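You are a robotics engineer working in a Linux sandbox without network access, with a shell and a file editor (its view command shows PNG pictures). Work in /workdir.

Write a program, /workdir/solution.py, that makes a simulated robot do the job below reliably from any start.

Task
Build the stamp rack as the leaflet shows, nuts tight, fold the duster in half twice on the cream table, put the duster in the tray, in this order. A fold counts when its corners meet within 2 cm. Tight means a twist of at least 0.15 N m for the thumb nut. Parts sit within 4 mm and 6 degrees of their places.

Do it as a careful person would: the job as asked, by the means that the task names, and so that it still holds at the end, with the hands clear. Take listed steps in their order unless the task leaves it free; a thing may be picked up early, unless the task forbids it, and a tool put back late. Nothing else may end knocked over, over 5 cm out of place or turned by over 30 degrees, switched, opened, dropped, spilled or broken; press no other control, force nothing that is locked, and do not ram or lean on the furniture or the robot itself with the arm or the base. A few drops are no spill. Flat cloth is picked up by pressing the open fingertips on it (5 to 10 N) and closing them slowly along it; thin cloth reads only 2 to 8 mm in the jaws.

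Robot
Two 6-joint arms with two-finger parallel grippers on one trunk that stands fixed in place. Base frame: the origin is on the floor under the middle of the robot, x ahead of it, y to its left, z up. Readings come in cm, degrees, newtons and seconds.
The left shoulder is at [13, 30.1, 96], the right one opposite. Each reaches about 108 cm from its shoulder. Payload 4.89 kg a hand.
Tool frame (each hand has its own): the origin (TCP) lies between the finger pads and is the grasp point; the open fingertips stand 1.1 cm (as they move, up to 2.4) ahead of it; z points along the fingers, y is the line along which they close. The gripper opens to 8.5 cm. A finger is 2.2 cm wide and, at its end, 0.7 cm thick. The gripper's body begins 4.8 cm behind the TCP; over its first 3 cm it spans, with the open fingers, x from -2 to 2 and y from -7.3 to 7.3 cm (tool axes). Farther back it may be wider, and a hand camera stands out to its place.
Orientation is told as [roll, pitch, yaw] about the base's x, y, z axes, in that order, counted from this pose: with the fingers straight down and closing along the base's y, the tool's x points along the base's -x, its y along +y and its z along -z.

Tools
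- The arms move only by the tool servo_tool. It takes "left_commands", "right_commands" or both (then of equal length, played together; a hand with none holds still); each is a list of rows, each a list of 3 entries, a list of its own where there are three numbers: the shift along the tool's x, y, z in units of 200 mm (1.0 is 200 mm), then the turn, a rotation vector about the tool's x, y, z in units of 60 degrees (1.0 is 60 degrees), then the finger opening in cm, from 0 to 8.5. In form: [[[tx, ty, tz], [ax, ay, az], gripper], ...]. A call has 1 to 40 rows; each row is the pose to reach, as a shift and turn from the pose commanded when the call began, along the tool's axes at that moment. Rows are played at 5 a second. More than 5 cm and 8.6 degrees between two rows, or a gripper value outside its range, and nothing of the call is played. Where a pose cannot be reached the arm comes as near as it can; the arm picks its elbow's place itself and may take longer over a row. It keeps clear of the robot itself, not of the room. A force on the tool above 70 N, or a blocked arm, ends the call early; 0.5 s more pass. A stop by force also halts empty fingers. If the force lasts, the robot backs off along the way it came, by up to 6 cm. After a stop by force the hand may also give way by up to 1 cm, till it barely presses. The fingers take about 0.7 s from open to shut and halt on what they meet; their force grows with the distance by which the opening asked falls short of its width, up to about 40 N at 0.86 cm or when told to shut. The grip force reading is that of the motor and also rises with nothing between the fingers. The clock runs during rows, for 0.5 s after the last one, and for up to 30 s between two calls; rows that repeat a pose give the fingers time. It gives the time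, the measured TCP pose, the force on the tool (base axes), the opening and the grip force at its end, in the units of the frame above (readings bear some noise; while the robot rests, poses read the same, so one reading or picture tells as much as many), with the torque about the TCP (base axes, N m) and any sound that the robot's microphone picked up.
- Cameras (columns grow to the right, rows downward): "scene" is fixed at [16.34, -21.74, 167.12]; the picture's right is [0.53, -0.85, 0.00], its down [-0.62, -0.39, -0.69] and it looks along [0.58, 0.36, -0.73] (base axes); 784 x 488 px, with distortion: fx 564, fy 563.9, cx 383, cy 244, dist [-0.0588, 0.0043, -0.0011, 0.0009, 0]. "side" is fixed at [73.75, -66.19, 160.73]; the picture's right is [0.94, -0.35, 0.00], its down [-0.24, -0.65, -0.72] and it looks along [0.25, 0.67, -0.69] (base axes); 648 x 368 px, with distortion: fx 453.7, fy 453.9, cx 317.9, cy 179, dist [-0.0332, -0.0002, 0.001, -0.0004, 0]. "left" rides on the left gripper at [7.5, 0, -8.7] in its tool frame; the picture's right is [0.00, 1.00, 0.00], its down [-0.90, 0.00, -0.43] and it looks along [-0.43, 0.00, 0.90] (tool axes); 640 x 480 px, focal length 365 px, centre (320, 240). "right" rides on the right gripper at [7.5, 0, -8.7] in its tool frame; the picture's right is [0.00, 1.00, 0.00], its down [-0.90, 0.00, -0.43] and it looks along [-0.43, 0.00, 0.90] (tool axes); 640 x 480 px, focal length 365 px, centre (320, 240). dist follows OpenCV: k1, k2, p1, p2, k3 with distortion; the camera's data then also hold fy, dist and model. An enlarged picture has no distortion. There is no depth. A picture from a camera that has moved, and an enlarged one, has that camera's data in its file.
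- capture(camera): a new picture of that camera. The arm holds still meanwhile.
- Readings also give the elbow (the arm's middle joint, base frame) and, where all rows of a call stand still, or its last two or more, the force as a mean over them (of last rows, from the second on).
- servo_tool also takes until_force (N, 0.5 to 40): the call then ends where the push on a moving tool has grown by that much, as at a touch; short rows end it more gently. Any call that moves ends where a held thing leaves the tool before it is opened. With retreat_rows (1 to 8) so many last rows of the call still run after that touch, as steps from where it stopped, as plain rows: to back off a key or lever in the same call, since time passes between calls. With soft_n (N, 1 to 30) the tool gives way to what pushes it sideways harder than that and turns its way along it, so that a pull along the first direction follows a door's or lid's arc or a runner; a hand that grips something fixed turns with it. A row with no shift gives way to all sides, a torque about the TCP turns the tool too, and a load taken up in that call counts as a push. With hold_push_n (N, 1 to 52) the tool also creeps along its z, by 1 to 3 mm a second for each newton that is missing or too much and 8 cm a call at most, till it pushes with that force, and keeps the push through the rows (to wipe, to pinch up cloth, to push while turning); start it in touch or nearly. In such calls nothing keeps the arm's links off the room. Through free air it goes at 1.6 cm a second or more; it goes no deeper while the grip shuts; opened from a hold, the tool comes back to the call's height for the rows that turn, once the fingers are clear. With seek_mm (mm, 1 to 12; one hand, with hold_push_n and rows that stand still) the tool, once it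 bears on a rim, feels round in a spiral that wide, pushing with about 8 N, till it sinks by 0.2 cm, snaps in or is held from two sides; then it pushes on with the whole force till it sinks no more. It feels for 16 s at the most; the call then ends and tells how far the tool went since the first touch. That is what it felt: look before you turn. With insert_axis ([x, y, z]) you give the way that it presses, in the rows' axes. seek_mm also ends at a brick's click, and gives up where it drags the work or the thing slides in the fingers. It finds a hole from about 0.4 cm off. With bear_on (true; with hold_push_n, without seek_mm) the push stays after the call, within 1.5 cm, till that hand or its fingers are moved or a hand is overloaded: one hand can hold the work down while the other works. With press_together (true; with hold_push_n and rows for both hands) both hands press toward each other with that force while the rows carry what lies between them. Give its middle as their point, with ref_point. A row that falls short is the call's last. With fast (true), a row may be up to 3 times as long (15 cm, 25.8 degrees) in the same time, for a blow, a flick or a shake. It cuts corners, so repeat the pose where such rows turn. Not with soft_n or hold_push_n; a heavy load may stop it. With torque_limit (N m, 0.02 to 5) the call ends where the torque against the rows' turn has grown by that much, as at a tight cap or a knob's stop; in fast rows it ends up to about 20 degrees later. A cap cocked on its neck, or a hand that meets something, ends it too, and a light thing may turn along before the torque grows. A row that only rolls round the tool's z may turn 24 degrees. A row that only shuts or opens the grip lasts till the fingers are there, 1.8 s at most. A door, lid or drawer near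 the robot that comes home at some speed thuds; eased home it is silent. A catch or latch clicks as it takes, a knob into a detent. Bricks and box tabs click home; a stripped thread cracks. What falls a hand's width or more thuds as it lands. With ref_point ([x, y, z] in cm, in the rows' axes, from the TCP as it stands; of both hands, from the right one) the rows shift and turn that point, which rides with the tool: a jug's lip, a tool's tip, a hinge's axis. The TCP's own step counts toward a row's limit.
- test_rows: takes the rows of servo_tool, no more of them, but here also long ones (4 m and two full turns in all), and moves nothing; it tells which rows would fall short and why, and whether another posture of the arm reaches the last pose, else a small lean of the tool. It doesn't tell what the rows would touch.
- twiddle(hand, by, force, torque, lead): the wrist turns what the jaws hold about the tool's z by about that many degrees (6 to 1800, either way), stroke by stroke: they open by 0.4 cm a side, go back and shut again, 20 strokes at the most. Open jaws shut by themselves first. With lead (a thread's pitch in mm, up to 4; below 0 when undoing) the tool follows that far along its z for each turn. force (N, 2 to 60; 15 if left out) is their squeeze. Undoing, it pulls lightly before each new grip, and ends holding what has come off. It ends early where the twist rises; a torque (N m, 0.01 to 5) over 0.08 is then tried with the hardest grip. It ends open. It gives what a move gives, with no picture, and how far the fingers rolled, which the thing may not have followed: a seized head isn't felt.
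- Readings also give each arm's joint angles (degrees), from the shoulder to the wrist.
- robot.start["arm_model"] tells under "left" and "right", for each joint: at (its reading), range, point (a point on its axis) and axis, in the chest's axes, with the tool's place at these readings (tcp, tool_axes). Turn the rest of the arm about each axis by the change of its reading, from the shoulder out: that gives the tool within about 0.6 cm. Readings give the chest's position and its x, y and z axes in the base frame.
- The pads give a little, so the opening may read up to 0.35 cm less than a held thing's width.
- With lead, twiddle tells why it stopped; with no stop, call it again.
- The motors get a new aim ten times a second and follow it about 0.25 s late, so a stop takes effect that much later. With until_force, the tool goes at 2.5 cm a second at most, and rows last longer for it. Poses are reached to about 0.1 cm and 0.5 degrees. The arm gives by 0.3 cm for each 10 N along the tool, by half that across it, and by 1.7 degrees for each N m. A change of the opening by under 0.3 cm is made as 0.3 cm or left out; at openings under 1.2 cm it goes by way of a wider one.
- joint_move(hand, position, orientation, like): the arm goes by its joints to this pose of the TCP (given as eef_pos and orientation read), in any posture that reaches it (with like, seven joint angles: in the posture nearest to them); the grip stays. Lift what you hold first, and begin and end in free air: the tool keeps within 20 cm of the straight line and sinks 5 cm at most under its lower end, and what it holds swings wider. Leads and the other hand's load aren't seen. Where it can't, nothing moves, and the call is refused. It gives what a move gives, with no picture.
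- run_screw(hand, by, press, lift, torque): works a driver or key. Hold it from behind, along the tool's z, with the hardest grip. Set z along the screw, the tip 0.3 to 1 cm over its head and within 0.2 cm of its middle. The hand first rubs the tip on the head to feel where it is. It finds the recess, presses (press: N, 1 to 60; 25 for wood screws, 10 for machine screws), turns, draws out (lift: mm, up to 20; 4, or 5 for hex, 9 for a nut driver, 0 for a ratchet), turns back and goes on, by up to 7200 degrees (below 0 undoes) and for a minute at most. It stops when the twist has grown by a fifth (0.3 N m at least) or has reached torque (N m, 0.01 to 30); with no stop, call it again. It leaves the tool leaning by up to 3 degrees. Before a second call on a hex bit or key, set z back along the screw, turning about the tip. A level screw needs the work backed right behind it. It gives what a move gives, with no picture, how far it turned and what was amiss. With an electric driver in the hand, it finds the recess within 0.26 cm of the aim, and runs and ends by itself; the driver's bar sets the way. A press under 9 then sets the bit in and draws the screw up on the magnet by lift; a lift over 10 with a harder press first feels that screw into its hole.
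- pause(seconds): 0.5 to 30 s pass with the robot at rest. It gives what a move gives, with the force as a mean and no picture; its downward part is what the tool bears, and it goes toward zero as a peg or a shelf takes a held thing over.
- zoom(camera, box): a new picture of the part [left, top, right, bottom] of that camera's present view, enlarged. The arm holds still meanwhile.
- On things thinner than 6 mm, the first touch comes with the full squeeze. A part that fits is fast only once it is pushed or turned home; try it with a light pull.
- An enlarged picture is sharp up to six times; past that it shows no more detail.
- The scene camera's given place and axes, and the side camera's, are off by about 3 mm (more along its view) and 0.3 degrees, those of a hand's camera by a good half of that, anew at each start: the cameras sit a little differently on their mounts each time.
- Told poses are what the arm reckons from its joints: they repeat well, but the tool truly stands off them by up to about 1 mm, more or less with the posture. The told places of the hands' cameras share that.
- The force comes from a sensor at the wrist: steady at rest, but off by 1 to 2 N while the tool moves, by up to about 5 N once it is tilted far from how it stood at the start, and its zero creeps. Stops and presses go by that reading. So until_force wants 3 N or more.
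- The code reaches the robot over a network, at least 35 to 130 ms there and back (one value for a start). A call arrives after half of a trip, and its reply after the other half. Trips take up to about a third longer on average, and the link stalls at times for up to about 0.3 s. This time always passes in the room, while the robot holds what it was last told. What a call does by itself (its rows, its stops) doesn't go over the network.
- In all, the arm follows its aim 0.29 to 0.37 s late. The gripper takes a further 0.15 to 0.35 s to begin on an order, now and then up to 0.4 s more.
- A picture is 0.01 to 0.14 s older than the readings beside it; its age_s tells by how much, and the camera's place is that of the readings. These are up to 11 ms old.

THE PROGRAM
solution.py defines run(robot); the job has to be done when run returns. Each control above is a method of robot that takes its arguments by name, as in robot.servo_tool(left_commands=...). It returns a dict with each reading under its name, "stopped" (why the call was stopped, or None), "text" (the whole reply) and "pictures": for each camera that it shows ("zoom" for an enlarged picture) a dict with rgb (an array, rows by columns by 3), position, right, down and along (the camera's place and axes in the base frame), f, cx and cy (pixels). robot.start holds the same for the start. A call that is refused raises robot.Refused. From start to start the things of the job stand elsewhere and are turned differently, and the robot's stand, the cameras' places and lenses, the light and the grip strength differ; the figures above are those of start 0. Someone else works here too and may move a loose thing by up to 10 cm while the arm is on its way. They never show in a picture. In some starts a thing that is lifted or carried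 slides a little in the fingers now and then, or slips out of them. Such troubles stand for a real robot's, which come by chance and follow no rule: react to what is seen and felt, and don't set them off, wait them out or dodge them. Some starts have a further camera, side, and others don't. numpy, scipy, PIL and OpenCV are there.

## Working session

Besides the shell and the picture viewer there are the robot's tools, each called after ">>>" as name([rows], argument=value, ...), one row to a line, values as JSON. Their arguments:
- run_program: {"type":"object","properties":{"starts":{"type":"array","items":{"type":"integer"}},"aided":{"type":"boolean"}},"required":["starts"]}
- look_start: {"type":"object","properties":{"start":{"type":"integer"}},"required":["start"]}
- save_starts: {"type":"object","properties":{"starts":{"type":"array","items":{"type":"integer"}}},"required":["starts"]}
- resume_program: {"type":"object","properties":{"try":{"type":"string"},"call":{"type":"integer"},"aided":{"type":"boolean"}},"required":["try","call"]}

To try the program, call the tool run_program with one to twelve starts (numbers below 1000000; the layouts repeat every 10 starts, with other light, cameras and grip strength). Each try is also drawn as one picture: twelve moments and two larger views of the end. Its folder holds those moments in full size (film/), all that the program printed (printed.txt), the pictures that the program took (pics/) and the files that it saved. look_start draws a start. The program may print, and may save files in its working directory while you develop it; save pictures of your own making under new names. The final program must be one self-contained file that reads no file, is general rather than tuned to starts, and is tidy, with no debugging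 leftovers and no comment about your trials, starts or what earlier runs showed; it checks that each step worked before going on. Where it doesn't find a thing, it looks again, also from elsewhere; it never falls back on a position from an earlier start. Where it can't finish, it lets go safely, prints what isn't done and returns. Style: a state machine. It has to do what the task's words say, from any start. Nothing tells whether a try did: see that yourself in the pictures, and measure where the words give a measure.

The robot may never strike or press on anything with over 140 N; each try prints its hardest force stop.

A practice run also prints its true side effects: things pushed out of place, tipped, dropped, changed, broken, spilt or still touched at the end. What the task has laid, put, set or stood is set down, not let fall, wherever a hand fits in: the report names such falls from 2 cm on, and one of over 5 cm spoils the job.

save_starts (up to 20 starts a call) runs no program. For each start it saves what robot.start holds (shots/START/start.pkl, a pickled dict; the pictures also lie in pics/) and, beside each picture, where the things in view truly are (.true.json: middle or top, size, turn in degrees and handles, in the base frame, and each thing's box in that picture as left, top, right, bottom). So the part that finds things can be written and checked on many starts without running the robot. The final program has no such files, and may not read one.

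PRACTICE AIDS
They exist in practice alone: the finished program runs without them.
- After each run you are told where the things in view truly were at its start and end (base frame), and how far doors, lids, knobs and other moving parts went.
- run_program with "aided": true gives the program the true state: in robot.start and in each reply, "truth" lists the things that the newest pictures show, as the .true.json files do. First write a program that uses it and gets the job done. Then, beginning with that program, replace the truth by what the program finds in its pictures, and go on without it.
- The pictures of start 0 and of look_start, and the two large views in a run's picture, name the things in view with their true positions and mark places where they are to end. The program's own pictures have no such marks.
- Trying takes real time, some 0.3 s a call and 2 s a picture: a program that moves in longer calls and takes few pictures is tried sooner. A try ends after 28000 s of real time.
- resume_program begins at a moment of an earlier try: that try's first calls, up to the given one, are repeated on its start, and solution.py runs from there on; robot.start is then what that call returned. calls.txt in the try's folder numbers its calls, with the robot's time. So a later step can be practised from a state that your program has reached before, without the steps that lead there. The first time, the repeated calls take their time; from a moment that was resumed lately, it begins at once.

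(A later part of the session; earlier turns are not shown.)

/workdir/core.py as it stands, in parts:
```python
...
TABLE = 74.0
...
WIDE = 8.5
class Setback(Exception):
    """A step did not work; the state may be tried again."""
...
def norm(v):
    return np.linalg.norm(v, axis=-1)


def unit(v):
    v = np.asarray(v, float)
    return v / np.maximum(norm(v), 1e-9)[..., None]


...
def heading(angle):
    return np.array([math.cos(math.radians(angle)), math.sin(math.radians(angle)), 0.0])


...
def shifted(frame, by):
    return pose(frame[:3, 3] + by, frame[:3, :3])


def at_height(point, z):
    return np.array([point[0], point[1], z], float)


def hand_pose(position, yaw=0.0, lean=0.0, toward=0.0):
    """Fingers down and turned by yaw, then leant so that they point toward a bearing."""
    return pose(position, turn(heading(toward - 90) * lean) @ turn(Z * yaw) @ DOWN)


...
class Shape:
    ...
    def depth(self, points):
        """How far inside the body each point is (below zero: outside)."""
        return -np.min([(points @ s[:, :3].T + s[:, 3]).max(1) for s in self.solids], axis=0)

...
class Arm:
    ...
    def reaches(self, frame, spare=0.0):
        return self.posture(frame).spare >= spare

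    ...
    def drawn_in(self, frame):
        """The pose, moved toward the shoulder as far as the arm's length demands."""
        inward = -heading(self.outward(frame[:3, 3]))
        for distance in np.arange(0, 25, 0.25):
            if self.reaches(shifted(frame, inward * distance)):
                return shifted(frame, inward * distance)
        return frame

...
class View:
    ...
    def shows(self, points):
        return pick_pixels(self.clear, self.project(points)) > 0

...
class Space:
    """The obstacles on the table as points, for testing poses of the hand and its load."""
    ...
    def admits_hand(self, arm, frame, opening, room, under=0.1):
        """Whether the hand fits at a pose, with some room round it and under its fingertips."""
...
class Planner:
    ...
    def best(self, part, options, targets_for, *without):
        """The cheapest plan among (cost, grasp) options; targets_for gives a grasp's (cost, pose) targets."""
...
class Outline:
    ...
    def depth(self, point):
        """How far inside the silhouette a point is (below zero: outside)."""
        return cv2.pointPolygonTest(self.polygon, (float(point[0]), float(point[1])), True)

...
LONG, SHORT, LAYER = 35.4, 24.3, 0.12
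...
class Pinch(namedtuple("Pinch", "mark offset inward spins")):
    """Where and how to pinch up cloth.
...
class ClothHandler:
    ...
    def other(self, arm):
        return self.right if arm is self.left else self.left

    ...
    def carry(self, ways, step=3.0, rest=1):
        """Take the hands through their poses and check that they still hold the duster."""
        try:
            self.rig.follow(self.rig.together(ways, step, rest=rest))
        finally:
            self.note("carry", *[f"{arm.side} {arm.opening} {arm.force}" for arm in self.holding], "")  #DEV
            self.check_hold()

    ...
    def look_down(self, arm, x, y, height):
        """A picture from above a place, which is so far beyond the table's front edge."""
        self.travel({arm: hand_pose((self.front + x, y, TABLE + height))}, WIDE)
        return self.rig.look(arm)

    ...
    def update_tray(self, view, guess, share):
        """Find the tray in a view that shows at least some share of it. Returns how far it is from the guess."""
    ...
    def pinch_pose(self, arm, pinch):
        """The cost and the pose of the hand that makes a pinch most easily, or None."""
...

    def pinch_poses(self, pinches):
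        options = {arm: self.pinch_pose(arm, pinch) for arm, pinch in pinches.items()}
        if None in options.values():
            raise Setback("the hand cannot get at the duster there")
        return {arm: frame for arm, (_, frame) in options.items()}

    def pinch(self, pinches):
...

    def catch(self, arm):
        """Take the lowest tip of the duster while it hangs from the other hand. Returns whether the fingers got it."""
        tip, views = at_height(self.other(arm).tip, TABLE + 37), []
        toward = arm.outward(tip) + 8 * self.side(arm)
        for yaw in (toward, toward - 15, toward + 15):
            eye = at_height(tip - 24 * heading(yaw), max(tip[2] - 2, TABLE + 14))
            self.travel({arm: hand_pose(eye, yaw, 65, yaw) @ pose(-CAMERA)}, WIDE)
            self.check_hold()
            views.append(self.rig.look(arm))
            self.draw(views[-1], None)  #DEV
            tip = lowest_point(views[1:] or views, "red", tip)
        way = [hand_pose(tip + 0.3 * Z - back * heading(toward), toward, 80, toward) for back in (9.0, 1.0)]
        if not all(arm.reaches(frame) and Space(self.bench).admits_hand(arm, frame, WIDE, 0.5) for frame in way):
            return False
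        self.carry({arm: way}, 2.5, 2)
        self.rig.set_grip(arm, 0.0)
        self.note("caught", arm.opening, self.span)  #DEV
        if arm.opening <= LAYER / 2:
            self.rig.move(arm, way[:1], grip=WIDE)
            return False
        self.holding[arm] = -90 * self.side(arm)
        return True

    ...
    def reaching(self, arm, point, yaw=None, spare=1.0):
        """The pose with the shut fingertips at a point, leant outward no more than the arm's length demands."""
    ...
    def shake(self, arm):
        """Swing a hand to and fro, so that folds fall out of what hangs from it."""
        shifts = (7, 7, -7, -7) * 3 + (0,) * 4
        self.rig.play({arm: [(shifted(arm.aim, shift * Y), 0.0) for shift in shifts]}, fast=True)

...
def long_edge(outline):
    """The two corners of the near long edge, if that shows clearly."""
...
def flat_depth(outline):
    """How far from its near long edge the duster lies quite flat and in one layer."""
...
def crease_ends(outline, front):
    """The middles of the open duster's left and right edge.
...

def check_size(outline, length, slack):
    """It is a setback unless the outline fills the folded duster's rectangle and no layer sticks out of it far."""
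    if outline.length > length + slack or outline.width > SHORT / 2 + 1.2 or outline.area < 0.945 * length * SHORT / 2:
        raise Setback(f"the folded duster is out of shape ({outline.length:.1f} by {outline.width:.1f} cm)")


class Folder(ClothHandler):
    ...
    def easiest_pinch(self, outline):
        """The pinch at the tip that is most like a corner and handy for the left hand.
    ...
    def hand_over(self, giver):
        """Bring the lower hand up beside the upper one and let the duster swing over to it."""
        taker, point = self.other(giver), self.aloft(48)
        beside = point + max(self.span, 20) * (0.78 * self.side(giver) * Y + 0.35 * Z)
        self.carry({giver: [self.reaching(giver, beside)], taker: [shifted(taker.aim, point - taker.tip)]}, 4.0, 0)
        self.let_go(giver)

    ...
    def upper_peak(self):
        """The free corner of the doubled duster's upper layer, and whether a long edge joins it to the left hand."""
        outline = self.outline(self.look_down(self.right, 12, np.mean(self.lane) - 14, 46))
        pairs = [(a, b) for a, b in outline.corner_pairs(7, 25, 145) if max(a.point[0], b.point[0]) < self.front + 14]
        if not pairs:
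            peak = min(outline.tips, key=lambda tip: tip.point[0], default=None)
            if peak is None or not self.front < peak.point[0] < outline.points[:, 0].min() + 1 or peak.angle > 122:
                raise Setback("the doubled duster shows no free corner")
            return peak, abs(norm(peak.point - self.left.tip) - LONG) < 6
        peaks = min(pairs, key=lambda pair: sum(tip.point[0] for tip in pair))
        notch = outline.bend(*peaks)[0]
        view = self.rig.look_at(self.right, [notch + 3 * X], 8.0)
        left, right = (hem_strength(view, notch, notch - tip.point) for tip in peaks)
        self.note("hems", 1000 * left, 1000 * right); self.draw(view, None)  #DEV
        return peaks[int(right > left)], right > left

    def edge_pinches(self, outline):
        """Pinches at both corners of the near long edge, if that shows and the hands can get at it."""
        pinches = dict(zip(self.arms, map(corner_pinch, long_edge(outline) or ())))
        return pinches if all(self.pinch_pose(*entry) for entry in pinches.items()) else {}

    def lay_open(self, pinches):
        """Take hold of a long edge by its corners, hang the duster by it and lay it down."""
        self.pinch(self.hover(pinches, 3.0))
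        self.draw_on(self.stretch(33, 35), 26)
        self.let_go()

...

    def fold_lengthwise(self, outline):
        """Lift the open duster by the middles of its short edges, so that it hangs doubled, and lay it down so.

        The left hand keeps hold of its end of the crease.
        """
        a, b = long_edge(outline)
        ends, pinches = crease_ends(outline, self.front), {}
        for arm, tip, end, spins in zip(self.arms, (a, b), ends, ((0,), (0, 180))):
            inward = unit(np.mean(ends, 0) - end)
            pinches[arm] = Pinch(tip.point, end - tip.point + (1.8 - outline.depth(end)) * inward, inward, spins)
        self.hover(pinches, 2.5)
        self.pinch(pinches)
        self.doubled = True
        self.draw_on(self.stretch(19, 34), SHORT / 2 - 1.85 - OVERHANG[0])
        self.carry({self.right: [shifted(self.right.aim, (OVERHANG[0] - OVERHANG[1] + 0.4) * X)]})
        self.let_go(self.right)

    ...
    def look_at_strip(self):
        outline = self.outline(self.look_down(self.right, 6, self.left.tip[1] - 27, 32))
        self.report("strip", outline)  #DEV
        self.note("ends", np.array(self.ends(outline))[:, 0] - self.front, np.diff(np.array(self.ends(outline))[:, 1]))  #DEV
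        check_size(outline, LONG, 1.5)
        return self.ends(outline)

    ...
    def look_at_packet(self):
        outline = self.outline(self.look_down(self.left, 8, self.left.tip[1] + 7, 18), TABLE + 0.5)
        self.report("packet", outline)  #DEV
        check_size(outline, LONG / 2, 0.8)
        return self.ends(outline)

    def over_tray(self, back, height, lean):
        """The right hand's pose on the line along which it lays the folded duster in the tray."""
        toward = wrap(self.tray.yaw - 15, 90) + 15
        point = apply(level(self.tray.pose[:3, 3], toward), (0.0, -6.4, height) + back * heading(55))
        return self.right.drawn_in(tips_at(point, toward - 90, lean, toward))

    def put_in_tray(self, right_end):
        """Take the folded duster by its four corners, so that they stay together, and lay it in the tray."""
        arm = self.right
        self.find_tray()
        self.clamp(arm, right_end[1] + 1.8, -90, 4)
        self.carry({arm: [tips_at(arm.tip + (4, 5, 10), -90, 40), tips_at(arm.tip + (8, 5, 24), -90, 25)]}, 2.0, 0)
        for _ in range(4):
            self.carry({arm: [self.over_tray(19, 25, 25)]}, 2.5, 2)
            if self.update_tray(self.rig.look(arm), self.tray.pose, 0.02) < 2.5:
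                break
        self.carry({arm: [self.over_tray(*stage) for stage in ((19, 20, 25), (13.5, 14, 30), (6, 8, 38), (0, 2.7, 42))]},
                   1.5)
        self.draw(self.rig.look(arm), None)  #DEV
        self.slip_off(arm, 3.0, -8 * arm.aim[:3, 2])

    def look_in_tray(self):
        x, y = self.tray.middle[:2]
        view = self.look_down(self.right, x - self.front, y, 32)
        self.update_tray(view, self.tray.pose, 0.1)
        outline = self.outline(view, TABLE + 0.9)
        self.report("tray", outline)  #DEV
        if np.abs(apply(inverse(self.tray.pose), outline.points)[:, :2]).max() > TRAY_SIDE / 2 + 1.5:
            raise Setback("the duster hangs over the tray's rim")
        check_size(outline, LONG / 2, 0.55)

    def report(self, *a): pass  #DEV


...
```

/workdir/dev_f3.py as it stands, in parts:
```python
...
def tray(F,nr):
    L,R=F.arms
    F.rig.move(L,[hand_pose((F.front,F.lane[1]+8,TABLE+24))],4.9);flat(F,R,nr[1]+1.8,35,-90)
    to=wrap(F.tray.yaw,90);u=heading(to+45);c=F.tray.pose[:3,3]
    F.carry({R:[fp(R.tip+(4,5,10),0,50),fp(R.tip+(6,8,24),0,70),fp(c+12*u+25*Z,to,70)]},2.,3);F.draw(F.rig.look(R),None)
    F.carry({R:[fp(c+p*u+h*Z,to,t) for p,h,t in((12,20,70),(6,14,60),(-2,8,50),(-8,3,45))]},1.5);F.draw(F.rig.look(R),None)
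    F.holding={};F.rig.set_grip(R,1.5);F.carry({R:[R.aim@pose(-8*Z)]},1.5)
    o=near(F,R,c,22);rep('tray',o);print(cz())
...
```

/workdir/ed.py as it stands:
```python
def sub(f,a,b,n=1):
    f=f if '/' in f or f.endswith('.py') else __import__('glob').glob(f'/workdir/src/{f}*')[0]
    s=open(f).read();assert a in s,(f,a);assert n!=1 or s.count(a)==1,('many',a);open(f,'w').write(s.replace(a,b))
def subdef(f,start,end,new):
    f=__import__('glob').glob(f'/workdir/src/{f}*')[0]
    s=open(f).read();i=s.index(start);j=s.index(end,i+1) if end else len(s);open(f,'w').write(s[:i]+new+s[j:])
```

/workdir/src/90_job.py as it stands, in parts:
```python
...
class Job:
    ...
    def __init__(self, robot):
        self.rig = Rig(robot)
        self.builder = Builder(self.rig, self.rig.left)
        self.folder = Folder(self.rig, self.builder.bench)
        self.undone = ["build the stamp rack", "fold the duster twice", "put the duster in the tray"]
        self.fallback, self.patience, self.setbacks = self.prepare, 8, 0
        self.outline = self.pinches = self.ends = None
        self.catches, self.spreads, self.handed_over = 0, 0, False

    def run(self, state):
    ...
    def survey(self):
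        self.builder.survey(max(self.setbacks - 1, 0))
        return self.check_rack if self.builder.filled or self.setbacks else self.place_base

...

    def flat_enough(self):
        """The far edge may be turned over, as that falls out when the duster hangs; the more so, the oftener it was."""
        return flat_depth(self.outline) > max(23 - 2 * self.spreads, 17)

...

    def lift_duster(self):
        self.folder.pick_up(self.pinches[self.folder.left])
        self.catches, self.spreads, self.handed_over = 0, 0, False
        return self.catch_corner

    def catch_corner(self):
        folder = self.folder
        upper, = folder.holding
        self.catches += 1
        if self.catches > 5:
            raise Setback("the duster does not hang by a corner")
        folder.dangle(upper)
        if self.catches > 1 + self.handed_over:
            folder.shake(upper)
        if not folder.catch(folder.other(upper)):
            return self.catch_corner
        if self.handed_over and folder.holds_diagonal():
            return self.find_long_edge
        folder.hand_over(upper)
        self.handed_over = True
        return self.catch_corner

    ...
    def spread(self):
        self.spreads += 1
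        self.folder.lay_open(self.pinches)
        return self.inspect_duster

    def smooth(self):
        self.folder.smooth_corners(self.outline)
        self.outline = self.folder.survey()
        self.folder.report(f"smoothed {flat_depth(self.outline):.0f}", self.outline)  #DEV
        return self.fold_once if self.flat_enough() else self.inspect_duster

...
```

```bash
cd /workdir && export PYTHONPATH=$PYTHONPATH:/workdir && python3 - <<'E'
from ed import *
sub('80','''    def catch(self, arm):
        """Take the lowest tip of the duster while it hangs from the other hand. Returns whether the fingers got it."""
        tip, views = at_height(self.other(arm).tip, TABLE + 37), []''','''    def catch(self, arm, bite):
        """Grip the duster so far above its lowest tip while it hangs from the other hand. Returns whether that worked."""
        top = self.other(arm).tip
        tip, views = at_height(top, TABLE + 37), []''')
sub('80','''        way = [hand_pose(tip + 0.3 * Z - back * heading(toward), toward, 80, toward) for back in (9.0, 1.0)]
        if not all(arm.reaches(frame) and Space(self.bench).admits_hand(arm, frame, WIDE, 0.5) for frame in way):
            return False''','''        way = [hand_pose(tip + bite * Z - back * heading(toward), toward, 80, toward) for back in (9.0, 1.1 - bite / 3)]
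        free = all(arm.reaches(frame) and Space(self.bench).admits_hand(arm, frame, WIDE, 0.5) for frame in way)
        if not free or norm((tip - top)[:2]) > 12.5:
            return False''')
sub('85','''        self.carry({giver: [self.reaching(giver, beside)], taker: [shifted(taker.aim, point - taker.tip)]}, 4.0, 0)''',
'''        raised = taker.drawn_in(shifted(taker.aim, point - taker.tip))
        self.carry({giver: [self.reaching(giver, beside)], taker: [raised]}, 4.0, 0)''')
sub('85','''        outline = self.outline(self.look_down(self.right, 12, np.mean(self.lane) - 14, 46))
        pairs''','''        view = self.look_down(self.right, 12, np.mean(self.lane) - 14, 46)
        with suppress(Setback):
            self.update_tray(view, self.tray.pose, 0.4)
        outline = self.outline(view)
        pairs''')
sub('85','''    def fold_lengthwise(self, outline):
        """Lift the open duster by the middles of its short edges, so that it hangs doubled, and lay it down so.

        The left hand keeps hold of its end of the crease.
        """
        a, b = long_edge(outline)
        ends, pinches = crease_ends(outline, self.front), {}
        for arm, tip, end, spins in zip(self.arms, (a, b), ends, ((0,), (0, 180))):
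            inward = unit(np.mean(ends, 0) - end)
            pinches[arm] = Pinch(tip.point, end - tip.point + (1.8 - outline.depth(end)) * inward, inward, spins)
        self.hover''','''    def crease_pinches(self, outline):
        """Pinches at the middles of the open duster's short edges."""
        ends, pinches = crease_ends(outline, self.front), {}
        for arm, tip, end, spins in zip(self.arms, long_edge(outline), ends, ((0,), (0, 180))):
            inward = unit(np.mean(ends, 0) - end)
            pinches[arm] = Pinch(tip.point, end - tip.point + (1.8 - outline.depth(end)) * inward, inward, spins)
        return pinches

    def fold_lengthwise(self, outline):
        """Lift the open duster by the middles of its short edges, so that it hangs doubled, and lay it down so.

        The left hand keeps hold of its end of the crease.
        """
        pinches = self.crease_pinches(outline)
        self.hover''')
sub('85','''        pinches = dict(zip(self.arms, map(corner_pinch, long_edge(outline) or ())))
        return pinches if all(self.pinch_pose(*entry) for entry in pinches.items()) else {}
''','''        return dict(zip(self.arms, map(corner_pinch, long_edge(outline) or ())))
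''')
sub('85','if that shows and the hands can get at it."""','if that shows."""')
sub('80','''    def pinch_poses(self, pinches):
        options = {arm: self.pinch_pose(arm, pinch) for arm, pinch in pinches.items()}
        if None in options.values():
            raise Setback("the hand cannot get at the duster there")
        return {arm: frame for arm, (_, frame) in options.items()}
''','''    def can_make(self, pinches):
        return bool(pinches) and all(self.pinch_pose(arm, pinch) for arm, pinch in pinches.items())

    def pinch_poses(self, pinches):
        if not self.can_make(pinches):
            raise Setback("the hand cannot get at the duster there")
        return {arm: self.pinch_pose(arm, pinch)[1] for arm, pinch in pinches.items()}
''')
sub('85','''def check_size(outline, length, slack):
    """It is a setback unless the outline fills the folded duster's rectangle and no layer sticks out of it far."""
    if outline.length > length + slack or outline.width > SHORT / 2 + 1.2 or outline.area < 0.945 * length * SHORT / 2:''','''def check_size(outline, length, slacks):
    """It is a setback unless the outline fills the folded duster's rectangle and no layer sticks out of it far."""
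    excess = outline.length - length, outline.width - SHORT / 2
    if np.any(np.greater(excess, slacks)) or outline.area < 0.945 * length * SHORT / 2:''')
sub('85','check_size(outline, LONG, 1.5)','check_size(outline, LONG, (1.5, 0.9))')
sub('85','check_size(outline, LONG / 2, 0.8)','check_size(outline, LONG / 2, (0.8, 1.25))')
sub('85','check_size(outline, LONG / 2, 0.55)','check_size(outline, LONG / 2, (0.7, 1.45))')
sub('85','(0.0, -6.4, height)','(-0.9, -6.4, height)')
sub('85','(0, 2.7, 42)','(0, 2.5, 42)')
subdef('90','    def flat_enough','    def lift_duster','''    def ready_to_fold(self):
        """The far edge may be turned over, as that falls out when the duster hangs; the more so after several lays."""
        return (flat_depth(self.outline) > max(23 - 2 * self.spreads, 17)
                and self.folder.can_make(self.folder.crease_pinches(self.outline)))

    def inspect_duster(self):
        """Choose by how the duster lies; what has failed twice on it as it lies gives way to the next best."""
        folder = self.folder
        self.outline = folder.survey(self.setbacks)
        folder.report(f"view {flat_depth(self.outline):.0f}", self.outline)  #DEV
        self.inspections += 1
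        if self.inspections <= 2 and self.ready_to_fold():
            return self.smooth if self.outline.area > 0.92 * LONG * SHORT else self.fold_once
        self.pinches = folder.edge_pinches(self.outline)
        if self.inspections <= 3 and self.spreads < 5 and folder.can_make(self.pinches):
            return self.spread
        self.pinches = {folder.left: folder.easiest_pinch(self.outline)}
        return self.lift_duster

''')
sub('90','''        self.folder.lay_open(self.pinches)
''','''        self.folder.lay_open(self.pinches)
        self.inspections = 0
''')
sub('90','''        self.catches, self.spreads, self.handed_over = 0, 0, False
''','''        self.catches = self.spreads = self.inspections = 0
        self.handed_over = False
''',2)
sub('90','self.fold_once if self.flat_enough() else','self.fold_once if self.ready_to_fold() else')
sub('90','''        if self.catches > 1 + self.handed_over:
            folder.shake(upper)
        if not folder.catch(folder.other(upper)):''','''        again = self.catches > 1 + self.handed_over
        if again:
            folder.shake(upper)
        if not folder.catch(folder.other(upper), 1.2 if again else 0.3 if self.handed_over else 0.7):''')
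E
sed -n '/def inspect_duster/,/def find_long/p' src/90_job.py; cat dev_f.py; python3 build.py dev_log.py dev_c.py dev_f.py && python3 tmp/fake.py 2>&1 | grep -v "^layout\|^ flip\|^ tray" | cut -c1-100 | tail -12
```

```text
    def inspect_duster(self):
        """Choose by how the duster lies; what has failed twice on it as it lies gives way to the next best."""
        folder = self.folder
        self.outline = folder.survey(self.setbacks)
        folder.report(f"view {flat_depth(self.outline):.0f}", self.outline)  #DEV
        self.inspections += 1
        if self.inspections <= 2 and self.ready_to_fold():
            return self.smooth if self.outline.area > 0.92 * LONG * SHORT else self.fold_once
        self.pinches = folder.edge_pinches(self.outline)
        if self.inspections <= 3 and self.spreads < 5 and folder.can_make(self.pinches):
            return self.spread
        self.pinches = {folder.left: folder.easiest_pinch(self.outline)}
        return self.lift_duster

    def lift_duster(self):
        self.folder.pick_up(self.pinches[self.folder.left])
        self.catches = self.spreads = self.inspections = 0
        self.handed_over = False
        return self.catch_corner

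    def catch_corner(self):
        folder = self.folder
        upper, = folder.holding
        self.catches += 1
        if self.catches > 5:
            raise Setback("the duster does not hang by a corner")
        folder.dangle(upper)
        again = self.catches > 1 + self.handed_over
        if again:
            folder.shake(upper)
        if not folder.catch(folder.other(upper), 1.2 if again else 0.3 if self.handed_over else 0.7):
            return self.catch_corner
        if self.handed_over and folder.holds_diagonal():
            return self.find_long_edge
        folder.hand_over(upper)
        self.handed_over = True
        return self.catch_corner

    def find_long_edge(self):
def main(robot):
    SPY.wall=2900
    _run(robot)
unreach right [53.89 16.51 77.18]
unreach right [52.55 16.51 77.18]
unreach right [51.55 16.51 78.18]
unreach right [50.55 16.51 79.18]
unreach right [49.55 16.51 80.18]
unreach right [48.55 16.51 81.18]
unreach right [48.55 16.51 84.78]
unreach right [48.55 16.51 88.39]
unreach right [48.55 16.51 92.  ]
```

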